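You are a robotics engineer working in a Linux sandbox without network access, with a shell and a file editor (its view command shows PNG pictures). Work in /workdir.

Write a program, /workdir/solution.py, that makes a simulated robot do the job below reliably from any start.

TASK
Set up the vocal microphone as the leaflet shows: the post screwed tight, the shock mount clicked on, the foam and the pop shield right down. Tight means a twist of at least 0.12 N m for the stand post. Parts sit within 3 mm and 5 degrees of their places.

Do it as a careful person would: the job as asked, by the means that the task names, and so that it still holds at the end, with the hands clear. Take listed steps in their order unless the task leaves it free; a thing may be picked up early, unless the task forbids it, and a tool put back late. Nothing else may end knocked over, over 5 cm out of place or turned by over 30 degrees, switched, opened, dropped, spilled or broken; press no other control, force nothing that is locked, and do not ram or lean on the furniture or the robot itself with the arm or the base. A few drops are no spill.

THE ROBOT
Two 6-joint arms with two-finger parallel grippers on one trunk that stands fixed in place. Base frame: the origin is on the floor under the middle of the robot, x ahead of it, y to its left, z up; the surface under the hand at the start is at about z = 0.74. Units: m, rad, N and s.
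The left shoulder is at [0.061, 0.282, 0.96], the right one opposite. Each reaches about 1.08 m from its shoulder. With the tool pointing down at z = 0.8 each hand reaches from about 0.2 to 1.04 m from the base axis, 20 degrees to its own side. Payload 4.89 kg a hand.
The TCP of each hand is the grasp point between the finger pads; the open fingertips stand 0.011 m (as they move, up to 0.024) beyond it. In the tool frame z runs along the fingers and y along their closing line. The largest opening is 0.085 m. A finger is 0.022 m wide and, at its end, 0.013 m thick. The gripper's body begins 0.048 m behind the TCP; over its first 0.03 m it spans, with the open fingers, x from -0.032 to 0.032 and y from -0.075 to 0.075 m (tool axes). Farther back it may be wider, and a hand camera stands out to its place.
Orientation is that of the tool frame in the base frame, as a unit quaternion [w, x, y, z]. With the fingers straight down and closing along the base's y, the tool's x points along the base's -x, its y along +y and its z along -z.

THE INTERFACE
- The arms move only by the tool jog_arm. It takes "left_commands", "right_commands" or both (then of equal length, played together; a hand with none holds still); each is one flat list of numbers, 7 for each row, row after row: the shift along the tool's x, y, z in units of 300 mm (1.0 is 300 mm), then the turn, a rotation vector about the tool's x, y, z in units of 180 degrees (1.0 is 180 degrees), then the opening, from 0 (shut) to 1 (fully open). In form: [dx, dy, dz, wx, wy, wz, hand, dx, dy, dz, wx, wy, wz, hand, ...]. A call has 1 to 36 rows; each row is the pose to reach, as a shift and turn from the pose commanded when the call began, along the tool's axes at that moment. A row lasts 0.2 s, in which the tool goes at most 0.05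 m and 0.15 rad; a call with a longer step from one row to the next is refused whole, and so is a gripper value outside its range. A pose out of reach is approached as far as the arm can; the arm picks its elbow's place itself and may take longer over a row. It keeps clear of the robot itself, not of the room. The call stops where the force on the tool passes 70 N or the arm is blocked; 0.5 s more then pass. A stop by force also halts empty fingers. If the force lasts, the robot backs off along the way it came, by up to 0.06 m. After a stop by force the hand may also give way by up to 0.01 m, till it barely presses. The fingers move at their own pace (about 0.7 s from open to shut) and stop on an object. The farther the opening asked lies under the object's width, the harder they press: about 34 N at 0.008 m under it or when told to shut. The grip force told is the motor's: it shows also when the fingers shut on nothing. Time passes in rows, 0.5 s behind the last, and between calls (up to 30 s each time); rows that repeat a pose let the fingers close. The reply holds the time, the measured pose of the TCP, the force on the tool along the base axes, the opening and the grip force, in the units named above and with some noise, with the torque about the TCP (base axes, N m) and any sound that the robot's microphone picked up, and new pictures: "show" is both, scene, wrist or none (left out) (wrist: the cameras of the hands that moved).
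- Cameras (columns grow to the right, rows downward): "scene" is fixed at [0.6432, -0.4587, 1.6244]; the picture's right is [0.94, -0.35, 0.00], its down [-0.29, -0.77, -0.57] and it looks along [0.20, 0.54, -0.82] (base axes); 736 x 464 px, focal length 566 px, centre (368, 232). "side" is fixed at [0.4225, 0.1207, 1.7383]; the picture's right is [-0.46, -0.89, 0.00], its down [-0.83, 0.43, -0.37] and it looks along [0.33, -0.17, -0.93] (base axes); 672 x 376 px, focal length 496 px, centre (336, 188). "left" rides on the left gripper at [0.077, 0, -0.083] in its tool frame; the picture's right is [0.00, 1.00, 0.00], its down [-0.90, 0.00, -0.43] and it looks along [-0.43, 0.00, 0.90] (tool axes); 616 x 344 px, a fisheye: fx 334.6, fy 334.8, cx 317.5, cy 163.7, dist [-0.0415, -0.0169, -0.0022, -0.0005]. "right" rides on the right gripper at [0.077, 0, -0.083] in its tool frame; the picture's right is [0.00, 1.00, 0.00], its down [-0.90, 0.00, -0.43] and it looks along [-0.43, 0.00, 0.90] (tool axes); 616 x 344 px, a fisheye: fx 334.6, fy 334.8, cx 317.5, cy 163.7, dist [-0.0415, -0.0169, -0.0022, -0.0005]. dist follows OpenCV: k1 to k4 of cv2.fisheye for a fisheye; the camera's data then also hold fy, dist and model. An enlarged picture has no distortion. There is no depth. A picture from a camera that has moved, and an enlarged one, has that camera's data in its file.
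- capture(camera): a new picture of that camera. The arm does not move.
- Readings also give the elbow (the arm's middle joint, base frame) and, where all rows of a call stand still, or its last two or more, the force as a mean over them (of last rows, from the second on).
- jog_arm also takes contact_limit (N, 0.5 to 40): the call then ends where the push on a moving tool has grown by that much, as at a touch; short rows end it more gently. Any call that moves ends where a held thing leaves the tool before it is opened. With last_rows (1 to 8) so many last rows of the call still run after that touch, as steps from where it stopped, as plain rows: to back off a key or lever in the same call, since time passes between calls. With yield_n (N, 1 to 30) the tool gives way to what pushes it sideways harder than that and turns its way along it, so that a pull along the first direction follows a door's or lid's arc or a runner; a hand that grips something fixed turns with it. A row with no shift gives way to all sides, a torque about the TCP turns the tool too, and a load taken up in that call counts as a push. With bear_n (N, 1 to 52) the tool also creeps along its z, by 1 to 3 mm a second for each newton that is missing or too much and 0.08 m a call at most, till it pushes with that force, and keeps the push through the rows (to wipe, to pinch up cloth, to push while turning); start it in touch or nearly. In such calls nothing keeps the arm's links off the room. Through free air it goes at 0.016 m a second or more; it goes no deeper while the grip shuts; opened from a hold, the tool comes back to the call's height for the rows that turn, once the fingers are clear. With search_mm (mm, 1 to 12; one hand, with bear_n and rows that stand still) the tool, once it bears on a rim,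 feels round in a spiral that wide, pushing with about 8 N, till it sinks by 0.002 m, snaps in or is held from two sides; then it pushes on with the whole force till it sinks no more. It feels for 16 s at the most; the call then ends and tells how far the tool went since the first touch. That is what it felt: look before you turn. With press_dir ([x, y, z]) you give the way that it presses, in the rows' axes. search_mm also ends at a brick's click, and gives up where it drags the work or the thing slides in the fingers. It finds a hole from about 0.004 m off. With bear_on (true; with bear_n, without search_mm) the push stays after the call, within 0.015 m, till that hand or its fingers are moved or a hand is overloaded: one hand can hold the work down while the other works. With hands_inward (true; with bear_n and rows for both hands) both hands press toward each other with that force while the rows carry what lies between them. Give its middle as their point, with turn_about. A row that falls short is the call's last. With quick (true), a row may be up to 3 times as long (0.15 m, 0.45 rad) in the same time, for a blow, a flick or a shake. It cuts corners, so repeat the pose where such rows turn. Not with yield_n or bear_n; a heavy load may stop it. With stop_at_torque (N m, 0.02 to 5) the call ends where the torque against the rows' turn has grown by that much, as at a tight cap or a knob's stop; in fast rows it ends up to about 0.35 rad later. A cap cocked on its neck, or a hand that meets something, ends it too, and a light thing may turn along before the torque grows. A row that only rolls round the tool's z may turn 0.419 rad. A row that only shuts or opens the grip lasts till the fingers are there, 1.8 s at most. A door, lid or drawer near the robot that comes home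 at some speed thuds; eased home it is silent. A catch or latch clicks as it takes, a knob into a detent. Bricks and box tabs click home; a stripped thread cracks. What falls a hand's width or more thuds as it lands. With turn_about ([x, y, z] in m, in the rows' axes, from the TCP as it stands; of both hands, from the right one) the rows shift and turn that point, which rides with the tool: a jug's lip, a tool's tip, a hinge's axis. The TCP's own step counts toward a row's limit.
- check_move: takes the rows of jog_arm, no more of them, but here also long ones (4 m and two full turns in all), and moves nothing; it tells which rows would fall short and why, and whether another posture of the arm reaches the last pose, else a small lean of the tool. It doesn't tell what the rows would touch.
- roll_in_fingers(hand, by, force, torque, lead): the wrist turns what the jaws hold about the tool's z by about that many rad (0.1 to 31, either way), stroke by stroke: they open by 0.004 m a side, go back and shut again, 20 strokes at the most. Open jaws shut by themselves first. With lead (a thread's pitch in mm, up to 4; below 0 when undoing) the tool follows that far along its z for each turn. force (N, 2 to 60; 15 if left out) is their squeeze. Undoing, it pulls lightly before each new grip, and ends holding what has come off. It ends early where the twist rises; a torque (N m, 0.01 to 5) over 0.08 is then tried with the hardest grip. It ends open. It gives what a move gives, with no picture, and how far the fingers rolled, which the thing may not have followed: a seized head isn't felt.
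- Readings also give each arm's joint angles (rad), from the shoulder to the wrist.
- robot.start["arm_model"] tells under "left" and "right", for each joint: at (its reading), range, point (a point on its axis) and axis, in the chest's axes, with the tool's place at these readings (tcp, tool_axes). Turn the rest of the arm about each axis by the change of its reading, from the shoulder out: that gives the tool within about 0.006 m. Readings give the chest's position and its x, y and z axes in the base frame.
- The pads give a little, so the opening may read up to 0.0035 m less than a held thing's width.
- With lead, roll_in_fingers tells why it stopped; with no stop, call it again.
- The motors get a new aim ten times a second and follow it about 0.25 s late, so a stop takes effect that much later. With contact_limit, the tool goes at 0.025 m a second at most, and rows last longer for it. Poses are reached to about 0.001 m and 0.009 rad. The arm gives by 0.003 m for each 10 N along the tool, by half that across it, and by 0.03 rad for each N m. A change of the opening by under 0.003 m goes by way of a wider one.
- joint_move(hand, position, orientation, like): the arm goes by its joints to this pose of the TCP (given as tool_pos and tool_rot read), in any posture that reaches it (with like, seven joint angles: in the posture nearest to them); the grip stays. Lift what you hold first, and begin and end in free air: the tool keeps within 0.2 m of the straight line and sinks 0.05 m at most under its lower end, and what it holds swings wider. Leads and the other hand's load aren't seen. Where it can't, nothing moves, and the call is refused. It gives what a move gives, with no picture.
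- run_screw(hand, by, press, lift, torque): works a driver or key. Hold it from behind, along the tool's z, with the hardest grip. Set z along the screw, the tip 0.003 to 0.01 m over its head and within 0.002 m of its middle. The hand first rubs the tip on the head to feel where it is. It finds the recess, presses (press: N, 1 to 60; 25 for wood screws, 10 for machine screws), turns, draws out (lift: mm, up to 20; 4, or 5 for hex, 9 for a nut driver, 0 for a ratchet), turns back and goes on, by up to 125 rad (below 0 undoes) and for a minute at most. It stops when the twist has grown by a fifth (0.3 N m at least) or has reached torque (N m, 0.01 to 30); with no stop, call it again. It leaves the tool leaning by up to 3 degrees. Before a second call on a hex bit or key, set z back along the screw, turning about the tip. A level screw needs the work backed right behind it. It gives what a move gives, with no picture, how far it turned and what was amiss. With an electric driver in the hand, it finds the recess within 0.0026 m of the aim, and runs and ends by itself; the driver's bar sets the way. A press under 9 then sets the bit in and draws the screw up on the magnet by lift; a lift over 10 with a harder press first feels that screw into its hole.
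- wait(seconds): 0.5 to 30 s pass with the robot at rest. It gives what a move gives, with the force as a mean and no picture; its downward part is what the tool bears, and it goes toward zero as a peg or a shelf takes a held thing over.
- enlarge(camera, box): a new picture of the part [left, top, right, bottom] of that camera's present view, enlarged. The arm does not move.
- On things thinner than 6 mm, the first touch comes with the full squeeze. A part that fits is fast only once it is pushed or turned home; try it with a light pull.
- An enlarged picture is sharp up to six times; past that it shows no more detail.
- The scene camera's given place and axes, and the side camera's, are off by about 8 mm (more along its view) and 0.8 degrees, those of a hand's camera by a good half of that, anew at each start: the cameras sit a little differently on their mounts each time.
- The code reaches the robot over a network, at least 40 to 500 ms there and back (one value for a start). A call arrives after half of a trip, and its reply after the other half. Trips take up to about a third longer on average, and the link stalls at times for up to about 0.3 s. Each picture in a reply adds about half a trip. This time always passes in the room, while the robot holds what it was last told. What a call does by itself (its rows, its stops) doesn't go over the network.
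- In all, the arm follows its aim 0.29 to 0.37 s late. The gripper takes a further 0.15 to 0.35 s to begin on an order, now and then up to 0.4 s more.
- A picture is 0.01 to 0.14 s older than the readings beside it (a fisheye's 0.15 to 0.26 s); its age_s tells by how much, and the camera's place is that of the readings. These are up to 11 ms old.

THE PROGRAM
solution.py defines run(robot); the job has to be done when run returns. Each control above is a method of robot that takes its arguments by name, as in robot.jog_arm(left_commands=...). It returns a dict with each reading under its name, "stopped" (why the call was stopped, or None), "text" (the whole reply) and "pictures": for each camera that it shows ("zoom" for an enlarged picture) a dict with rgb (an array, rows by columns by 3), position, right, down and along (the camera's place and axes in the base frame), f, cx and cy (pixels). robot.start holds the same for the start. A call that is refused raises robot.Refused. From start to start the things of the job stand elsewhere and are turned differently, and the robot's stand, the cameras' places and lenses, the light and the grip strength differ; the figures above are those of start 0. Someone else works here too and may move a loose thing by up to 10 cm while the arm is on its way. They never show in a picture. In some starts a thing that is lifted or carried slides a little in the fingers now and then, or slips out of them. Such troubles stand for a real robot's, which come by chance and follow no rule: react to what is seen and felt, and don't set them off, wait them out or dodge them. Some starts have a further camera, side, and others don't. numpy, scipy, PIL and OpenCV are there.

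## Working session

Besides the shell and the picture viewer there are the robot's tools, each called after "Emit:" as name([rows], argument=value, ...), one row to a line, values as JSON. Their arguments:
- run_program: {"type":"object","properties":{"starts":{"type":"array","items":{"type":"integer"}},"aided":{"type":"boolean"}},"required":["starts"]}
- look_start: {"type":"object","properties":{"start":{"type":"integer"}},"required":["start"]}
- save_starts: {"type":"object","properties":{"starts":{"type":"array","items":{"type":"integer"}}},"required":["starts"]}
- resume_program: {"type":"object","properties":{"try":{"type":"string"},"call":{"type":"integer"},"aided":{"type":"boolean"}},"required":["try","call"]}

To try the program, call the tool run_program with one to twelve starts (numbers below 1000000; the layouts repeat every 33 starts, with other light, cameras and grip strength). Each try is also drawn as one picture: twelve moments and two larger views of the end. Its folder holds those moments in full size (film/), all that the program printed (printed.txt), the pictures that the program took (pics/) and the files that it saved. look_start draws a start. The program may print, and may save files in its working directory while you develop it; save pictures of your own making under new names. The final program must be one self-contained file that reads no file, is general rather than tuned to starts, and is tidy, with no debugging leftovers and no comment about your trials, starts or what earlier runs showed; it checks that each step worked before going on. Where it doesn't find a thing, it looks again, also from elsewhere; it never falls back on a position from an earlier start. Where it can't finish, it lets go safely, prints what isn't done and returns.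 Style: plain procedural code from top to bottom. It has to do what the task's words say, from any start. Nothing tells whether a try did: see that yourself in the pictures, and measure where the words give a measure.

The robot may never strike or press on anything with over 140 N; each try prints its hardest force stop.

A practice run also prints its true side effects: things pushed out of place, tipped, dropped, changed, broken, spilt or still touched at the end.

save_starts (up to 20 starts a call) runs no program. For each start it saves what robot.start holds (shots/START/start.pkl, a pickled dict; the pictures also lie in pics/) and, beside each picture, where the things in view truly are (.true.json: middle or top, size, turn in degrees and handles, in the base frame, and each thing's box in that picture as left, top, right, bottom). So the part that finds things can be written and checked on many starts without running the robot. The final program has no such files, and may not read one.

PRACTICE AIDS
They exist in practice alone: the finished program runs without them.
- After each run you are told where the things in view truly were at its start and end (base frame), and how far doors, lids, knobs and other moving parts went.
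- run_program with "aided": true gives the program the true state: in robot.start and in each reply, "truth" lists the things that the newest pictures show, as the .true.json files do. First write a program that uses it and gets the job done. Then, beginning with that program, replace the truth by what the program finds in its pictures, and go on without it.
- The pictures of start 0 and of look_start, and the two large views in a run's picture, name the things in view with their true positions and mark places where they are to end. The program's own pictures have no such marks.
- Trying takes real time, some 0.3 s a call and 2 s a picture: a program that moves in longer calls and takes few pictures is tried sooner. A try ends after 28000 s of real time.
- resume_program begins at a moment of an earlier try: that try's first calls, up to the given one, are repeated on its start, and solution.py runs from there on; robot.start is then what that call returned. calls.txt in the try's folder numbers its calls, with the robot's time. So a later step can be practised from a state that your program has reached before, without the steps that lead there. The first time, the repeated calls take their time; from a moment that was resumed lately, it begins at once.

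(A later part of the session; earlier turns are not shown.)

```bash
cd /workdir && cat src/e_fit.py src/k_mate.py src/m_run.py
```

```text
# ---------------------------------------------------------------- fitting a shape to pictures

def share_of(fitting):
    return fitting[1]


def clear_edges(view, shape, others, spacing):
    """The shape's edge points and normals that lie in the picture with nothing in front."""
    eye = view.frame[:3, 3]
    middles = np.array([to_world(piece.frame, piece.middle) for piece in shape])
    if not in_picture(view, project(view, middles), -0.3 * view.focal).any():
        return np.zeros((0, 3)), np.zeros((0, 3))
    points, normals = visible_edges(shape, eye, spacing)
    clear = in_picture(view, project(view, points), 8)
    clear[clear] = ray_gap(view.blockers + others, points[clear], eye, 3 * MM) > 1.5 * MM
    return points[clear], normals[clear]


def edge_offsets(view, points, normals, reach):
    """How far along each normal the picture shows an edge, and how plain (0 to 1) that edge is."""
    sight = points - view.frame[:3, 3]
    pixel = norm(sight, axis=1).mean() / view.focal
    step = max(0.6 * pixel, reach / 12)
    count = int(reach / step) + 5
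    offsets = np.arange(-count, count + 1) * step
    aside = np.cross(normals, unit(sight)) * max(1.5 * pixel, 0.4 * MM)
    line = points[:, None] + normals[:, None] * offsets[:, None]
    strips = sample(view.tone, project(view, line + aside[:, None] * np.array([-1, 0, 1])[:, None, None, None]))
    slopes = norm(ndimage.gaussian_filter1d(strips.mean(0), 1.2, axis=1, order=1, mode='nearest'), axis=2)
    drift = ndimage.gaussian_filter1d(norm(strips[2] - strips[0], axis=2), 1.2, axis=1, mode='nearest')
    place, height = best_peaks(slopes, np.exp(-(offsets[1:-1] / reach) ** 2))
    drift = drift[np.arange(len(place)), np.round(place).astype(int)]
    return offsets[0] + place * step, height ** 2 / (height ** 2 + (0.25 * drift) ** 2 + 0.02 ** 2)


def fit(views, shape, pose, others, pivot, spread, reach):
    """Moves a shape until its edges lie on those of the pictures. It may stray from its first
    pose by about spread (three shifts, three turns) along the axes of the pivot frame.
    Returns the pose, the share of its edges that the pictures confirm, and their number."""
    x, start, spread = np.zeros(6), pose, np.array(spread)
    for rounds, stage in enumerate(np.geomspace(reach, 1.2 * MM, 7)):
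        if rounds % 3 == 0:
            edges = [(view, *clear_edges(view, placed(shape, pose), others, 3 * MM)) for view in views]
            edges = [(view, to_local(pose, p), n @ pose[:3, :3]) for view, p, n in edges if len(p) > 5]
        if not edges:
            return start, 0.0, 0
        rows, errors, weights, slack = [], [], [], []
        for view, points, normals in edges:
            points, normals = to_world(pose, points), normals @ pose[:3, :3].T
            error, weight = edge_offsets(view, points, normals, stage)
            normals = normals @ pivot[:3, :3]
            rows.append(np.c_[normals, np.cross(to_local(pivot, points), normals)])
            errors.append(error)
            weights.append(weight)
            slack.append(np.full(len(error), 0.5 * MM + 0.5 * norm(pose[:3, 3] - view.frame[:3, 3]) / view.focal))
        rows, errors, weights, slack = map(np.concatenate, (rows, errors, weights, slack))
        step = np.zeros(6)
        for scale in stage / np.array([1.5, 3, 3]):
            weighted = rows.T * weights / (1 + ((errors - rows @ step) / scale) ** 2) ** 2 / (1.5 * MM) ** 2
            step = np.linalg.solve(weighted @ rows + np.diag(spread ** -2), weighted @ errors - x / spread ** 2)
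        x = x + step
        pose = pivot @ motion(x[:3], x[3:]) @ inv(pivot) @ start
    return pose, np.mean(weights * (np.abs(errors - rows @ step) < slack)), len(errors)

# ---------------------------------------------------------------- putting a part on

def mouth_of(cell, part):
    return to_world(seat_of(cell, part), UP * part.depth)


def on_seat(cell, part):
    """A part's pose in the frame of its seat."""
    hand = holder_of(cell, part)
    pose = tool_of(cell, hand) @ cell.held[hand].pose if hand else cell.poses[part.name]
    return inv(seat_of(cell, part)) @ pose


def has_entered(cell, part):
    pose = on_seat(cell, part)
    return norm(pose[:2, 3]) < 4 * MM and -4 * MM < pose[2, 3] < part.depth - 3 * MM and tilt_of(pose) < 10 * DEGREE


def check_stack(cell, views, part, others):
    """Refines the pose of the stand, and that of the piece which takes the part."""
    stacked, base = [BASE] + cell.fitted, cell.poses[BASE.name]
    stack = [piece for each in stacked for piece in placed(each.shape, inv(base) @ cell.poses[each.name])]
    loose = standing_shapes(cell, [each.name for each in stacked])
    pose, share, _ = fit(views, stack, base, others + loose, base, [0.02] * 2 + [1e-5] * 4, 3 * MM)
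    print('DEBUG  stack', ((pose - base)[:3, 3] / MM).round(1), round(share, 2), _, end=' ')
    if share < 0.45:
        raise Trouble('the stand is no longer where it was')
    move_stack(cell, pose)
    pose, others = cell.poses[part.on.name], others + standing_shapes(cell, [part.on.name])
    if part is SHIELD:
        # Only the socket shows how the base is turned.
        pivot, others = pose @ motion(turn=(np.pi / 2, 0, 0)), others + placed(BASE.shape[:1], pose)
        pose, share, count = scan(views, BASE.shape[1:], pose, others, pivot,
                                  [(0, 0), (0, 0), (-0.4, 0.4)], [1e-5] * 4 + [0.05, 1e-5])
        print('socket', round(turn_of(inv(base) @ pose)[2] / DEGREE, 1), round(share, 2), count, end=' ')  # dbg
        if share > 0.5 and count > 25:
            move_stack(cell, pose)
    elif part is not POST:
        spread = [0.3 * MM] * 3 + [0.008] * 3
        cell.poses[part.on.name] = fit(views, part.on.shape, pose, others, pose, spread, 1.5 * MM)[0]


def measure_both(cell, hand, part):
    """Looks with both cameras at the held part and its place, and refines the poses of both."""
    views = [look(cell, side, mouth_of(cell, part) + UP * 0.02, 0.095) for side in SIDE]
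    check_stack(cell, views, part, placed(part.shape, tool_of(cell, hand) @ cell.held[hand].pose))
    measure_held(cell, hand, views)
    print('off', (on_seat(cell, part)[:3, 3] / MM).round(1), round(tilt_of(on_seat(cell, part)) / DEGREE, 1))  # dbg


def tool_over_seat(cell, hand, part, height):
    """The tool pose that holds the part in line with its seat, at a height over it.
    A slight lean is left as it is, since the arm turns only in coarse steps."""
    pose, tool, held = on_seat(cell, part), tool_of(cell, hand), cell.held[hand]
    spin = np.arctan2(pose[1, 0] - pose[0, 1], pose[0, 0] + pose[1, 1])
    spin = np.round(spin / np.pi) * np.pi if part is SHIELD else spin
    goal = seat_of(cell, part) @ motion(UP * height, UP * spin)
    if angle_between(goal, tool @ held.pose) > 0.6 * DEGREE:
        return goal @ inv(held.pose)
    return frame_of((tool + goal - tool @ held.pose)[:3, 3], aim_of(cell, hand)[:3, :3])


def line_up(cell, hand, part):
    """Brings the held part just over its place, until the pictures show it in line."""
    for _ in range(4):
        measure_both(cell, hand, part)
        pose = on_seat(cell, part)
        approach(cell, hand, tool_over_seat(cell, hand, part, part.depth + 5 * MM))
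        if norm(pose[:2, 3]) < 2.5 * MM and tilt_of(pose) < 1.5 * DEGREE and pose[2, 3] < part.depth + 10 * MM:
            return


def seating_for(cell, hand):
    """The pose on its seat that suits the held part best; None if it cannot be put on as it is held."""
    held = cell.held[hand]
    return best_seating(cell, around_seat(cell, held.part), hand, held.part, inv(held.pose), held.width)[1]


def insert(cell, hand, part):
    """Carries the held part to its place and slides it on; tells whether a click was heard."""
    held, place = cell.held[hand], seating_for(cell, hand)
    if place is None:
        raise Trouble(f'the {part.name} cannot be put on as it is held')
    park(cell, OTHER[hand])
    travel(cell, hand, raised(place, part.depth + HOVER) @ inv(held.pose))
    watch(cell, OTHER[hand], mouth_of(cell, part) + UP * 0.01, 0.1, tool_of(cell, hand)[:3, 1])
    for attempt in range(4):
        line_up(cell, hand, part)
        goal = tool_over_seat(cell, hand, part, -2 * MM - part.push * 0.3 * MM)
        if part is SHIELD:
            # It stays upright in its loose socket if the blade slides down the wall toward which it tends to lean.
            side = -np.sign(held.origin[2, 0]) * (goal @ held.pose)[:3, 0]
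            goal = frame_of(side * 0.01 * norm(held.pose[:3, 3])) @ goal
        heard = slide(cell, hand, goal, step=2 * MM, contact_limit=part.push)['text']
        print('DEBUG pushed', (on_seat(cell, part)[:3, 3] / MM).round(1), cell.reading[f'{hand}_wrist_force'], heard.count('snap'), cell.reading['stopped'] and cell.reading['stopped'][:20])
        if attempt and not has_entered(cell, part):
            tool = aim_of(cell, hand)
            heard += jog(cell, hand, [tool] * 2, bear_n=max(part.push, 8), search_mm=3,
                         press_dir=(-UP @ tool[:3, :3]).tolist())['text']
        if part is not POST and 'snap' not in heard and has_entered(cell, part) and on_seat(cell, part)[2, 3] > MM:
            goal = raised(aim_of(cell, hand), -on_seat(cell, part)[2, 3] - 4 * MM)
            heard += slide(cell, hand, goal, step=2 * MM, contact_limit=max(part.push, 10))['text']
            print('DEBUG pushed again', (on_seat(cell, part)[:3, 3] / MM).round(1), cell.reading[f'{hand}_wrist_force'])
        if part is MOUNT and 'snap' not in heard:
            measure_both(cell, hand, part)
        if has_entered(cell, part):
            return 'snap' in heard
        slide(cell, hand, raised(aim_of(cell, hand), 8 * MM))
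    raise Trouble(f'the {part.name} does not go on')


def inspect(cell, hand, part):
    """Looks from the side at a part that has been let go, and refines its pose."""
    height, radius = (0.1, 0.13) if part is SHIELD else (0.01, 0.1)
    target = mouth_of(cell, part) + UP * height
    watch(cell, OTHER[hand], target, radius, tool_of(cell, hand)[:3, 1])
    views = [look(cell, side, target, radius) for side in SIDE]
    check_stack(cell, views, part, [])
    pose, share, _ = fit_on_seat(cell, views, part)
    if share < 0.4:
        raise Trouble(f'the {part.name} is not seen on its place')
    cell.poses[part.name] = pose
    print('inspect', part.name, (on_seat(cell, part)[:3, 3] / MM).round(1), round(tilt_of(on_seat(cell, part)) / DEGREE, 1), round(share, 2))  # dbg


def reach_over(cell, part, tools, opening):
    """Sends a hand to just before the roomiest and steepest of some tool poses over a part on its place.
    Returns the hand and that pose, corrected by a fresh look at the stand."""
    around, seat, shape = around_seat(cell, part), seat_of(cell, part), bare_hand(opening)
    options = [(cheapest(cell, around, hand, [(tool, backed(tool, APPROACH))], shape)[0] - 2 * tilt_of(tool),
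                hand, tool) for hand in SIDE for tool in tools]
    cost, hand, tool = min(options, key=lambda option: option[0])
    if cost == np.inf:
        raise Trouble(f'no hand can get over the {part.name}')
    park(cell, OTHER[hand])
    set_opening(cell, hand, opening)
    travel(cell, hand, backed(tool, APPROACH))
    check_stack(cell, [look(cell, hand, cell.poses[part.name][:3, 3], 0.1)], part, [])
    return hand, seat_of(cell, part) @ inv(seat) @ tool


def pointing_down(cell, part, height):
    """Tool poses with the TCP at a height on the axis of a part on its place."""
    down = motion(UP * (on_seat(cell, part)[2, 3] + height), (0, np.pi, 0))
    return [seat_of(cell, part) @ spin @ down for spin in spins_of(BASE)]


def press_home(cell, part):
    """Presses on a part's top with the fingertips; returns the hand."""
    top, opening = part.top
    hand, touching = reach_over(cell, part, pointing_down(cell, part, top + tip_reach(opening)), opening)
    force = part.push + 10
    approach(cell, hand, backed(touching, 6 * MM))
    travel_down = on_seat(cell, part)[2, 3] + 3 * MM + force * 0.3 * MM
    slide(cell, hand, backed(touching, -travel_down), step=1.5 * MM, contact_limit=force)
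    slide(cell, hand, backed(touching, APPROACH))
    return hand


# ---------------------------------------------------------------- standing the pop shield up

SHIELD_HEIGHT, FULL_LEAN, GOOD_LEAN = 0.224, 3 * DEGREE, 1.1 * DEGREE


def straighten(cell, rest_lean):
    """Guides the shield's top with shut fingertips; returns the hand. The socket is loose: tipping the shield
    right over drives its foot to the far wall, against which it can then rest with only a slight lean."""
    lean, axes = on_seat(cell, SHIELD)[0, 2], seat_of(cell, SHIELD)[:3, :3]
    over_top = raised(frame_of(to_world(cell.poses[SHIELD.name], UP * SHIELD_HEIGHT), axes), 5 * MM)
    # A pitched hand touches with the lower edge of its fingertips.
    tools = [over_top @ spun(spin * DEGREE) @ motion(turn=(0, np.pi + pitch * DEGREE, 0))
             @ frame_of((np.sign(pitch) * 11 * MM, 0, -tip_reach(0)))
             for spin in (90, -90) for pitch in range(-60, 61, 15)]
    hand, tool = reach_over(cell, SHIELD, tools, 0)
    approach(cell, hand, tool)
    if not slide(cell, hand, raised(tool, -11 * MM), step=0.7 * MM, contact_limit=2)['stopped']:
        raise Trouble('the fingertips do not meet the pop shield')
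    start, way = aim_of(cell, hand), np.copysign(SHIELD_HEIGHT, lean) * axes[:, 0]
    print('DEBUG straighten', hand, 'pitch', round(180 - tilt_of(tool) / DEGREE), 'lean', round(lean / DEGREE, 1), 'touch', round((start - tool)[2, 3] / MM, 1))
    leans = np.interp(range(26), [4, 9, 11, 22], [abs(lean), FULL_LEAN, FULL_LEAN, -rest_lean]) - abs(lean)
    jog(cell, hand, [frame_of(way * each) @ start for each in leans], bear_n=2.5,
        press_dir=(-UP @ start[:3, :3]).tolist())
    slide(cell, hand, raised(aim_of(cell, hand), 0.01))
    slide(cell, hand, backed(tool, APPROACH))
    return hand


# ---------------------------------------------------------------- screwing the post down

COLLAR_GRIP, COLLAR_WIDTH, THREAD_LEAD = 0.032, 0.022, 1.4 * MM / (2 * np.pi)
LEAST_TWIST, GOOD_TWIST = 0.145, 0.175


def free_rolls(cell, hand, tool, opening):
    """The spans of angles by which the tool can be rolled about its z without meeting anything."""
    around = surroundings(cell, hand, [POST.name, BASE.name])
    angles = np.arange(-2.8, 2.81, 0.1) - joints_for(hand, tool)[5]
    free = [clearance(cell, around, hand, tool @ spun(angle), bare_hand(opening))[0] > 0.01 for angle in angles]
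    return [(angles[span][0], angles[span][-1]) for span in ndimage.find_objects(ndimage.label(free)[0])]


def stroke(cell, hand, start, axis, angle, sink):
    """Turns the post clockwise about an axis given in the tool frame, sinking with its thread;
    tells whether the twist has risen."""
    tools = [start @ axis @ motion(UP * min(turn * THREAD_LEAD, sink), UP * turn) @ inv(axis)
             for turn in np.linspace(0, angle, int(angle / 0.135) + 2)[1:]]
    return bool(follow(cell, hand, tools, rest=0, stop_at_torque=0.1)['stopped'])


def start_thread(cell, hand):
    """Gives the post its first turn before it is let go, where it is held from above."""
    tool, axis = aim_of(cell, hand), cell.held[hand].pose @ motion(turn=(np.pi, 0, 0))
    if tilt_of(axis) < 5 * DEGREE:
        for low, high in free_rolls(cell, hand, tool, COLLAR_WIDTH + RELEASE_ROOM):
            if low <= 0.1 < high:
                stroke(cell, hand, backed(tool, -0.6 * MM), axis, min(high, 4.2), 2 * MM)


def roll_by(cell, hand, angle):
    start = aim_of(cell, hand)
    turns = np.linspace(0, angle, int(abs(angle) / 0.38) + 2)[1:]
    return follow(cell, hand, [start @ spun(turn) for turn in turns], rest=int(len(turns) > 1))


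def creep_tight(cell, hand):
    """Turns on in small steps until the twist is good or has stopped growing; returns the highest twist."""
    twists = []
    for _ in range(24):
        twists.append(roll_by(cell, hand, 0.02)[f'{hand}_ft_torque'][2])
        if len(twists) >= 6 and not 0.05 < np.mean(twists[-6:]) < GOOD_TWIST:
            break
    print('DEBUG twists', twists)
    return np.convolve(twists, np.ones(6) / 6, 'valid').max()


def screw_down(cell):
    """Turns the post by its collar, stroke by stroke, until it is tight; returns the hand."""
    opening, gap = COLLAR_WIDTH + RELEASE_ROOM, max(on_seat(cell, POST)[2, 3], 0)
    hand, tool = reach_over(cell, POST, pointing_down(cell, POST, COLLAR_GRIP), opening)
    approach(cell, hand, tool)
    low, high = max(free_rolls(cell, hand, tool, opening), default=(0, 0),
                    key=lambda span: (span[0] <= 0.1 and span[1] >= -0.1, span[1] - span[0]))
    sweep = min(high - low - 0.5, 4.2)
    if sweep < 0.3:
        raise Trouble('there is no room to turn the post')
    tool, turned_by, twist = tool @ spun(high - 0.5 - sweep), 0, 0
    print('DEBUG screw', hand, round(low, 1), round(high, 1), round(gap / MM, 1))
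    while twist < LEAST_TWIST and turned_by < 48:
        start = backed(tool, -min(turned_by * THREAD_LEAD, gap))
        roll_by(cell, hand, joints_for(hand, start)[5] - joints_for(hand, tool_of(cell, hand))[5])
        slide(cell, hand, start)
        set_opening(cell, hand, 0)
        if abs(cell.reading[f'{hand}_opening'] - COLLAR_WIDTH) > 4 * MM:
            raise Trouble('the fingers did not close well on the collar')
        if stroke(cell, hand, start, np.eye(4), sweep, max(gap - turned_by * THREAD_LEAD, 0)):
            twist = creep_tight(cell, hand)
        turned_by += max(joints_for(hand, tool_of(cell, hand))[5] - joints_for(hand, start)[5], 0.3)
        print('DEBUG  stroke', round(turned_by, 1), cell.reading[f'{hand}_wrist_force'], cell.reading[f'{hand}_opening'], round(twist, 3))
        set_opening(cell, hand, opening)
    slide(cell, hand, backed(tool_of(cell, hand), APPROACH), step=0.015)
    if twist < LEAST_TWIST:
        raise Trouble('the post does not get tight')
    return hand

# ---------------------------------------------------------------- the job

def new_cell(robot):
    """All that the program knows of the robot and the table."""
    cell = SimpleNamespace(
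        robot=robot, reading=dict(robot.start), rng=np.random.default_rng(0), calibrated=False, mapped=False,
        doubt=0.0, false_leads=0, aim={},
        offset={hand: np.zeros(3) for hand in SIDE}, mounting={hand: np.eye(4) for hand in SIDE}, lens={},
        opening={hand: FULL_OPENING for hand in SIDE}, held={hand: None for hand in SIDE},
        board=frame_of(np.r_[(WORK_LOW + WORK_HIGH) / 2, BOARD_TOP]), clutter=np.zeros((0, 3)), fixtures=[],
        poses={}, missing=set(), fitted=[])
    for hand in SIDE:
        cell.aim[hand] = tool_of(cell, hand)
        view = make_view(robot.start['pictures'][hand], hand, [])
        cell.lens[hand] = SimpleNamespace(frame=inv(tool_of(cell, hand)) @ view.told, focal=view.focal,
                                          centre=view.centre, size=np.array(view.rgb.shape[1::-1]))
    return cell


def draw_back(cell):
    """Takes both hands out of the work, letting go of anything that they do not carry."""
    for hand in sorted(SIDE, key=lambda side: bool(cell.held[side])):
        tool = tool_of(cell, hand)
        if cell.held[hand]:
            if tool[2, 3] < 1.1:
                slide(cell, hand, raised(tool, 0.04), step=0.01)
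        elif cell.opening[hand] < FULL_OPENING and apart(tool, parking_pose(cell, hand)) > 0.02:
            if joint_margin(joints_for(hand, backed(tool, APPROACH))) > 0:
                let_go(cell, hand)
    for hand in sorted(SIDE, key=lambda side: cell.opening[side] < FULL_OPENING):
        park(cell, hand)


def put_on(cell, part):
    """Fetches a part, slides it on, lets go and looks at it; tells whether a click was heard."""
    hand = holder_of(cell, part) or pick_up(cell, part)
    if seating_for(cell, hand) is None:
        handover = choose_handover(cell, hand)
        if handover is None:
            set_down(cell, hand)
            raise Trouble(f'the {part.name} has to be picked up in another way')
        hand_over(cell, hand, *handover)
        hand = OTHER[hand]
    clicked = insert(cell, hand, part)
    if part is POST:
        start_thread(cell, hand)
    let_go(cell, hand)
    inspect(cell, hand, part)
    return clicked


def sits_within(cell, part, gap, lean):
    pose = on_seat(cell, part)
    return pose[2, 3] < gap and tilt_of(pose) < lean


def fit_part(cell, part):
    """One go at a step, from wherever it stands; ends with the part checked on its seat."""
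    clicked = False
    if holder_of(cell, part) or not has_entered(cell, part):
        clicked = put_on(cell, part)
    if part is POST:
        inspect(cell, screw_down(cell), part)
    elif part is SHIELD:
        if not sits_within(cell, part, 2 * MM, 5 * DEGREE):
            put_on(cell, part)
        for rest_lean in np.array([0.85, 0.85, 1, 0.75, 1]) * DEGREE:
            if tilt_of(on_seat(cell, part)) > GOOD_LEAN:
                inspect(cell, straighten(cell, rest_lean), part)
    elif not sits_within(cell, part, 1.5 * MM, 5 * DEGREE) or (part is MOUNT and not clicked):
        inspect(cell, press_home(cell, part), part)
    if not sits_within(cell, part, 2 * MM, GOOD_LEAN if part is SHIELD else 4.5 * DEGREE):
        raise Trouble(f'the {part.name} is not right down and upright')


def complete_step(cell):
    """Tries the next step several times, looking around anew after each trouble; tells whether it is done."""
    vain_searches = 0
    for attempt in range(9):
        part = STEPS[len(cell.fitted)]
        try:
            if attempt:
                draw_back(cell)
            for hand, held in cell.held.items():
                if held and (held.part is not part or attempt in (3, 6)):
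                    set_down(cell, hand)
            if attempt or not cell.calibrated or part.name in cell.missing:
                look_around(cell, part)
            cell.doubt = 0.7 * max(attempt - 1, 0)
            fit_part(cell, part)
            cell.fitted.append(part)
            print(f'The {part.name} is on.')
            return True
        except (Trouble, cell.robot.Refused) as trouble:
            print(f'Trouble: {trouble}')
            vain_searches += part.name in cell.missing
            if vain_searches == 3:
                break
    return False


def run(robot):
    cell = new_cell(robot)
    for hand in SIDE:
        tool = tool_of(cell, hand)
        slide(cell, hand, raised(tool, max(1.1 - tool[2, 3], 0)))
    for _ in range(2 * len(STEPS)):
        if len(cell.fitted) == len(STEPS) or not complete_step(cell):
            break
    if len(cell.fitted) < len(STEPS):
        print('Not done:', ', '.join(part.name for part in STEPS[len(cell.fitted):]))
    try:
        for hand in SIDE:
            if cell.held[hand]:
                set_down(cell, hand)
        draw_back(cell)
    except (Trouble, robot.Refused) as trouble:
        print(f'Trouble while clearing the hands: {trouble}')
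```

```bash
cd /workdir && cat src/a_head.py src/h_move.py src/i_look.py
```

```text
"""Sets up the vocal microphone: post, shock mount, microphone, foam and pop shield.

The hand cameras are calibrated on the grid of the work board, and the parts are found by
matching their shapes to the pictures. For each part one hand works while the other watches.
"""
from itertools import combinations, product
from types import SimpleNamespace

import cv2
import numpy as np
from numpy.linalg import inv, norm
from scipy import ndimage
from scipy.spatial import cKDTree
from scipy.spatial.distance import cdist
from scipy.spatial.transform import Rotation

MM = 0.001
DEGREE = np.pi / 180
UP = np.array([0.0, 0.0, 1.0])
TABLE_TOP, BOARD_TOP = 0.740, 0.752
BOARD_HALF = np.array([0.175, 0.180])
GRID_PITCH = 0.05
WORK_LOW, WORK_HIGH = np.array([0.46, -0.48]), np.array([1.10, 0.54])


class Trouble(Exception):
    """A step did not go as planned."""


# ---------------------------------------------------------------- frames

def unit(v):
    return v / np.maximum(norm(v, axis=-1, keepdims=True), 1e-12)


def frame_of(position=(0, 0, 0), axes=np.eye(3)):
    frame = np.eye(4)
    frame[:3, :3], frame[:3, 3] = axes, position
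    return frame


def motion(shift=(0, 0, 0), turn=(0, 0, 0)):
    return frame_of(shift, cv2.Rodrigues(np.array(turn, float))[0])


def spun(angle):
    return motion(turn=UP * angle)


def raised(frame, height):
    return frame_of(UP * height) @ frame


def backed(frame, distance):
    return frame @ frame_of(-UP * distance)


def turn_of(frame):
    return Rotation.from_matrix(frame[:3, :3]).as_rotvec()


def apart(a, b):
    return norm(a[:3, 3] - b[:3, 3])


def angle_between(a, b):
    return norm(turn_of(inv(a) @ b))


def tilt_of(frame):
    return np.arccos(np.clip(frame[2, 2], -1, 1))


def along_axis(position, axis):
    """A frame with the given z axis, whose x axis points as far up as it can."""
    x = UP - axis * axis[2] if abs(axis[2]) < 0.9999 else np.array([1.0, 0, 0]) - axis * axis[0]
    return frame_of(position, np.c_[unit(x), np.cross(axis, unit(x)), axis])


def to_world(frame, points):
    return points @ frame[:3, :3].T + frame[:3, 3]


def to_local(frame, points):
    return (points - frame[:3, 3]) @ frame[:3, :3]


def lattice(*ranges):
    return np.stack(np.meshgrid(*ranges, indexing='ij'), -1)


def directions(count):
    """Directions spread evenly over the sphere."""
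    z = 1 - 2 * (np.arange(count) + 0.5) / count
    angle = np.arange(count) * np.pi * (3 - np.sqrt(5))
    return np.c_[np.sqrt(1 - z * z) * np.cos(angle), np.sqrt(1 - z * z) * np.sin(angle), z]


def level_directions(count):
    angle = np.arange(count) * 2 * np.pi / count
    return np.c_[np.cos(angle), np.sin(angle), 0 * angle]

# ---------------------------------------------------------------- what stands where

def holder_of(cell, part):
    return next((hand for hand in SIDE if cell.held[hand] and cell.held[hand].part is part), None)


def standing_shapes(cell, leave_out=()):
    """The pieces of the parts that are in no hand, and the pop shield's holder."""
    return cell.fixtures + [piece for part in PARTS if part.name in cell.poses and part.name not in leave_out
                            for piece in placed(part.shape, cell.poses[part.name])]


def tool_of(cell, hand):
    w, x, y, z = cell.reading[f'{hand}_tool_rot']
    return frame_of(cell.offset[hand] + cell.reading[f'{hand}_tool_pos'], Rotation.from_quat([x, y, z, w]).as_matrix())


def aim_of(cell, hand):
    """Where the tool was last sent; it stands up to a millimetre and half a degree off that."""
    return frame_of(cell.offset[hand]) @ cell.aim[hand]


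def bare_hand(opening):
    return fingers(opening) + HOUSING + CAMERA_BOX


def hand_shape(cell, hand):
    """The gripper and what it holds, in the tool frame."""
    held = cell.held[hand]
    return bare_hand(cell.reading[f'{hand}_opening']) + (placed(held.part.shape, held.pose) if held else [])


def surroundings(cell, hand=None, leave_out=()):
    """What an arm has to keep off; the other arm counts only where the hand is named."""
    points, balls = [cell.clutter, surface_points(standing_shapes(cell, leave_out))], np.zeros((1, 3))
    if hand:
        tool = tool_of(cell, OTHER[hand])
        points.append(surface_points(placed(hand_shape(cell, OTHER[hand]), tool), 0.012))
        balls = arm_balls(arm_chain(OTHER[hand], joints_for(OTHER[hand], tool))[1])
    return SimpleNamespace(tree=cKDTree(np.concatenate(points)), balls=balls)


def clearance(cell, around, hand, tool, shape):
    """How far the arm, with this shape at its end, stays from the things around and from the ground."""
    balls, pieces = arm_balls(arm_chain(hand, joints_for(hand, tool))[1]), placed(shape, tool)
    gaps = [around.tree.query(balls, distance_upper_bound=0.2)[0].min() - 0.07, cdist(balls, around.balls).min() - 0.14,
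            distance_to(pieces, around.balls).min() - 0.07, 0.05]
    for piece in pieces:
        near = around.tree.query_ball_point(to_world(piece.frame, piece.middle), norm(piece.half) + 0.05)
        if near:
            gaps.append(distance_to([piece], around.tree.data[near]).min())
    corners = corners_of(pieces)
    gaps.append(distance_to(KEEP_OUT, corners).min())
    return np.array([min(gaps), min((corners[:, 2] - ground_at(cell, corners)).min(), balls[:, 2].min() - 0.81)])


# ---------------------------------------------------------------- moving

def jog(cell, hand, tools, **options):
    """Plays tool poses as rows, and makes sure that the hand still holds what it held."""
    back = inv(aim_of(cell, hand))
    rows = [np.r_[(back @ tool)[:3, 3] / 0.3, turn_of(back @ tool) / np.pi, cell.opening[hand] / FULL_OPENING]
            for tool in tools]
    reply = cell.robot.jog_arm(**{f'{hand}_commands': np.concatenate(rows).tolist()}, **options)
    cell.reading.update(reply)
    error = inv(tools[-1]) @ tool_of(cell, hand)
    # A small miss is the arm's own coarseness; a larger one means that its aim lies elsewhere.
    shift, turn = (miss if norm(miss) > coarseness else miss / 4
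                   for miss, coarseness in ((error[:3, 3], 1.2 * MM), (turn_of(error), 0.009)))
    cell.aim[hand] = frame_of(-cell.offset[hand]) @ tools[-1] @ motion(shift, turn)
    for side, held in cell.held.items():
        if held and cell.reading[f'{side}_opening'] < held.width / 2:
            cell.held[side] = None
            raise Trouble(f'the {held.part.name} has slipped out of the fingers')
    return reply


def follow(cell, hand, tools, rest=2, **options):
    """Plays any number of tool poses; each call ends with some rows in which the arm comes to rest."""
    for first in range(0, len(tools), 34):
        rows = tools[first:first + 34]
        reply = jog(cell, hand, rows + rows[-1:] * rest, **options)
        if reply['stopped']:
            break
    return reply


def slide(cell, hand, goal, step=0.03, **options):
    """Moves the tool along a straight line."""
    start = aim_of(cell, hand)
    shift, turn = to_local(start, goal[:3, 3]), turn_of(inv(start) @ goal)
    count = int(max(norm(shift) / step, norm(turn) / 0.1)) + 1
    return follow(cell, hand, [start @ motion(shift * k / count, turn * k / count) for k in range(1, count + 1)],
                  **options)


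def approach(cell, hand, goal):
    """Slides slowly to a pose close to things, and stops at the first touch."""
    stopped = slide(cell, hand, goal, step=5 * MM, contact_limit=4)['stopped']
    print('   reach', ((tool_of(cell, hand) - goal)[:3, 3] / MM).round(1), (turn_of(inv(goal) @ tool_of(cell, hand)) / MM).round(0))  # dbg
    if not stopped and apart(tool_of(cell, hand), goal) > 1.2 * MM:
        stopped = slide(cell, hand, goal)['stopped']
        print('   reach2', ((tool_of(cell, hand) - goal)[:3, 3] / MM).round(1))  # dbg
    if stopped or apart(tool_of(cell, hand), goal) > 3 * MM:
        raise Trouble(f'the {hand} hand falls short of its goal: {stopped}')


def set_opening(cell, hand, opening):
    cell.opening[hand] = min(opening, FULL_OPENING)
    jog(cell, hand, [aim_of(cell, hand)] * 2)


def joint_path(hand, stops):
    """Tool poses, a row apart, on the way through some sets of joint angles."""
    tools = []
    for start, end in zip(stops, stops[1:]):
        probes = [arm_chain(hand, joints)[0] for joints in np.linspace(start, end, 9)]
        pace = max(max(apart(a, b) / 0.04, angle_between(a, b) / 0.125) for a, b in zip(probes, probes[1:]))
        tools += [arm_chain(hand, joints)[0] for joints in np.linspace(start, end, int(8 * pace) + 2)[1:]]
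    return tools


def parking_pose(cell, hand):
    """Off to the side; a hand that carries something stays over the table."""
    ahead = cell.board[0, 3] - 0.06 if cell.held[hand] else 0.42
    return motion((ahead, 0.48 * SIDE[hand], 1.15), (0, np.pi, 0))


def plan_path(cell, hand, goal):
    """A free way to the goal, or None: straight, over the top, by the parking pose or by a random detour."""
    around, shape, start = surroundings(cell, hand), hand_shape(cell, hand), tool_of(cell, hand)
    ends = [joints_for(hand, tool) for tool in (start, goal)]
    if joint_margin(ends[1]) < 0:
        return None
    # A held part needs further room below, as it may slide down in the fingers.
    sags, wanted = ((0, 0.03), (0.03, 0.012)) if cell.held[hand] else ((0,), (0.03,))

    def gaps_at(tool):
        return (clearance(cell, around, hand, raised(tool, -sag), shape).min() for sag in sags)

    room = np.array([list(gaps_at(tool)) for tool in (start, goal)])

    def roomy(tool):
        # Less room is accepted only close to an end that has less itself.
        away = np.array([[apart(end, tool) + 0.1 * angle_between(end, tool)] for end in (start, goal)])
        least = np.minimum(wanted, (room + away / 8 - 3 * MM).min(0))
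        return all(gap > limit for gap, limit in zip(gaps_at(tool), least))

    steps = [(0, 0), (0, 0.06), (0, 0.13), (0.08, 0.08), (0, 0.22), (0.1, 0.2)]
    overs = [[joints_for(hand, raised(backed(end, back), rise)) for end, (back, rise) in zip((start, goal), pair)]
             for pair in sorted(product(steps, repeat=2), key=np.sum)[1:]]
    parked = joints_for(hand, parking_pose(cell, hand))
    detours = [[]] + overs + [[first, parked, last] for first, last in overs]
    for size in np.linspace(0.1, 0.5, 120):
        detours.append([end + (cell.rng.normal(size=6) * [0.7, 0.7, 1, 1, 1, 1.5] - [0, 0.7, 0, 0, 0, 0]) * size
                        for end in ends])
    for detour in detours:
        if all(joint_margin(joints) > 0 and roomy(arm_chain(hand, joints)[0]) for joints in detour):
            tools = joint_path(hand, [ends[0], *detour, ends[1]])
            if all(map(roomy, tools[2::4] + tools[::4] + tools[1::2])):
                return tools
    return None


def travel(cell, hand, goal, path=None):
    path = path or plan_path(cell, hand, goal)
    if path is None:
        raise Trouble(f'the {hand} arm has no free way')
    reply = follow(cell, hand, path)
    if reply['stopped'] or apart(tool_of(cell, hand), goal) > 0.015:
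        raise Trouble(f'the {hand} arm did not arrive: {reply["stopped"]}')


def park(cell, hand):
    """Takes a hand out of the way; the other one goes first where it leaves no way free."""
    goal = parking_pose(cell, hand)
    if apart(tool_of(cell, hand), goal) > 0.02:
        path = plan_path(cell, hand, goal)
        if path is None:
            travel(cell, OTHER[hand], parking_pose(cell, OTHER[hand]))
        travel(cell, hand, goal, path)

# ---------------------------------------------------------------- looking

# For the left hand: where the camera is, what it looks at, and its heading in degrees.
SURVEY = [((0.72, 0.00, 1.17), (0.86, 0.16), 60), ((0.62, 0.16, 1.17), (0.70, 0.16), 10),
          ((0.50, -0.04, 1.14), (0.78, 0.02), -20), ((0.50, 0.28, 1.14), (0.76, 0.08), -35),
          ((0.74, 0.36, 1.14), (0.76, 0.06), -90), ((0.76, 0.12, 1.18), (0.80, 0.08), -160)]
SURVEY_SHIFTS = [(0, 0), (0.06, 0.14), (-0.1, 0.07)]


def viewing_pose(eye, target, side):
    """The tool pose whose camera, on the given side of the hand, sees the target clear of the fingers."""
    along = unit(target - eye)
    y = unit(cross(along, side))
    z = np.cos(0.28) * along + np.sin(0.28) * cross(y, along)
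    return frame_of(eye, np.array([cross(y, z), y, z]).T) @ frame_of(-CAMERA_AT)


def look(cell, hand, target, radius):
    """An enlarged picture, from where the hand is, of the space around a point."""
    lens, tool = cell.lens[hand], tool_of(cell, hand)
    local = to_local(tool @ lens.frame, target)
    middle = lens.centre + lens.focal * np.arccos(unit(local)[2]) * unit(local[:2])
    half = np.clip(lens.focal * np.arctan(radius / norm(local)), 35, lens.size[1] / 2 - 2)
    middle = np.clip(middle, half + 1, lens.size - half - 1)
    reply = cell.robot.enlarge(camera=hand, box=np.r_[middle - half, middle + half].astype(int).tolist())
    blockers = [placed(fingers(cell.reading[f'{side}_opening']) + HOUSING + CAMERA_BOX * (side != hand),
                       tool_of(cell, side)) for side in SIDE]
    view = make_view(reply['pictures']['zoom'], hand, sum(blockers, []))
    correct(cell, view)
    add_search_maps(view)
    return view


def survey(cell, shift):
    """Pictures of the table from many sides, by each hand that is empty; the shift moves what they aim at."""
    views = []
    for hand in ('right', 'left'):
        if cell.held[hand]:
            continue
        park(cell, OTHER[hand])
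        set_opening(cell, hand, FULL_OPENING)
        mirror = np.array([1, SIDE[hand], 1])
        for eye, target, heading in SURVEY:
            eye = (eye + np.array([0, shift[1], 0.02 * any(shift)])) * mirror + [0, 0.03, 0]
            target = np.r_[np.add(target, shift), BOARD_TOP] * mirror + [0, 0.03, 0]
            goal = viewing_pose(eye, target, -spun(heading * DEGREE)[:3, 0] * mirror)
            path = plan_path(cell, hand, goal) if joint_margin(joints_for(hand, goal)) > 0.02 else None
            if path:
                travel(cell, hand, goal, path)
                views.append(look(cell, hand, target, 0.68 * norm(target - eye)))
        park(cell, hand)
    return views


def seat_of(cell, part):
    return cell.poses[part.on.name] @ part.seat


def move_stack(cell, pose):
    """Gives the base a new pose, and with it all that sits on it."""
    change = pose @ inv(cell.poses[BASE.name])
    for part in [BASE] + cell.fitted:
        cell.poses[part.name] = change @ cell.poses[part.name]


def fit_on_seat(cell, views, part):
    """The best fit of a part on or somewhat above its seat."""
    seat, lean = seat_of(cell, part), 0.08 * (part is SHIELD)
    return scan(views, part.shape, seat, standing_shapes(cell, [part.name]), seat,
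                [(0, 0), (0, part.depth), (-lean, lean)], [1.5 * MM, 1.5 * MM, 5 * MM, 0.04, 0.04, 0.04])


def locate(cell, views, part, others, current):
    """A part's pose, or None. It is sought on its seat if its step is under way, where it last was, and all over."""
    found = (None, 0.0, 0)
    if part is current and part.on.name in cell.poses:
        found = fit_on_seat(cell, views, part)
    if found[1] < SURE_SHARE and part.name in cell.poses:
        found = max(found, settle(cell, views, part, cell.poses[part.name], others, 4 * MM), key=share_of)
    if found[1] < SURE_SHARE:
        found = max(found, search(cell, views, part, others), key=share_of)
    if found[1] > LEAST_SHARE and not part.mark:
        # A round part looks much the same end over end.
        flipped = found[0] @ motion(2 * part.shape[0].middle, (np.pi, 0, 0))
        found = max(found, settle(cell, views, part, flipped, others, 3 * MM),
                    key=lambda fitting: (fitting[1] - LEAST_SHARE) * fitting[2])
    pose, share, count = found
    print('DEBUG found', part.name, None if pose is None else (pose[:3, 3].round(4), round(tilt_of(pose) / DEGREE)), round(share, 2), count)
    return pose if share > LEAST_SHARE and count > 100 else None


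def check_fitted(cell, views):
    """Takes a fitted part that is no longer on its seat, and all after it, for loose again."""
    for number, part in enumerate(cell.fitted):
        _, share, count = fit_on_seat(cell, views, part)
        if count > 50 and share < 0.3:
            del cell.fitted[number:]
            raise Trouble(f'the {part.name} has come off')


def find_parts(cell, views, current):
    """Finds the base and the loose parts anew."""
    fitted = [part.name for part in cell.fitted]
    loose = [part for part in PARTS if part.name not in fitted and not holder_of(cell, part)]
    cell.missing = set()
    for number, part in enumerate(loose):
        others = standing_shapes(cell, [later.name for later in loose[number:]] + fitted * (part is BASE))
        pose = locate(cell, views, part, others, current)
        if pose is None:
            cell.missing.add(part.name)
        elif part is BASE and cell.fitted:
            move_stack(cell, pose)
            check_fitted(cell, views)
        else:
            cell.poses[part.name] = pose


def look_around(cell, current):
    """Surveys the table, again from elsewhere if need be, until the base and the current part are found."""
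    views = []
    for shift in SURVEY_SHIFTS[cell.false_leads % 3:] + SURVEY_SHIFTS[:cell.false_leads % 3]:
        views = views[-12:] + survey(cell, shift)
        if not cell.calibrated:
            cell.calibrated = calibrate(cell, views)
            if not cell.calibrated:
                continue
        find_parts(cell, views, current)
        if not cell.mapped:
            if SHIELD.name in cell.poses and tilt_of(cell.poses[SHIELD.name]) < 8 * DEGREE:
                cell.fixtures = placed(SHIELD_HOLDER, cell.poses[SHIELD.name])
            cell.clutter, cell.mapped = find_clutter(cell, views), not cell.missing
        if not cell.missing & {BASE.name, current.name}:
            return
    raise Trouble(f'could not find the {" or the ".join(sorted(cell.missing)) or "board"}')


def watch(cell, hand, target, radius, across, rises=(0.25, 0.5, 0.75)):
    """Brings a hand's camera to a clear side view of the space around a point, if it can along a direction."""
    around, options = surroundings(cell, hand), []
    now = joints_for(hand, tool_of(cell, hand))
    set_opening(cell, hand, FULL_OPENING)
    distances = radius * np.array([2.3, 3, 3.8])
    for way, rise, distance, side in product(level_directions(24), rises, distances, (UP, -UP)):
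        eye = target + distance * (np.cos(rise) * way + np.sin(rise) * UP)
        tool = viewing_pose(eye, target, side)
        joints = joints_for(hand, tool)
        if joint_margin(joints) > 0.1:
            cost = 2 * rise + 4 * distance - 1.5 * abs(way @ across) + 0.08 * norm(joints - now)
            options.append((cost + 0.1 * cell.rng.random(), eye, tool))
    for _, eye, tool in sorted(options, key=lambda option: option[0]):
        sight = np.linspace(target, eye, 30)
        clear = around.tree.query(sight[norm((sight - target)[:, :2], axis=1) > 0.042])[0].min() > 0.011
        if clear and (clearance(cell, around, hand, tool, hand_shape(cell, hand)) > [0.035, 0.07]).all():
            path = plan_path(cell, hand, tool)
            if path:
                travel(cell, hand, tool, path)
                return
    raise Trouble(f'the {hand} hand finds no place to watch from')
```

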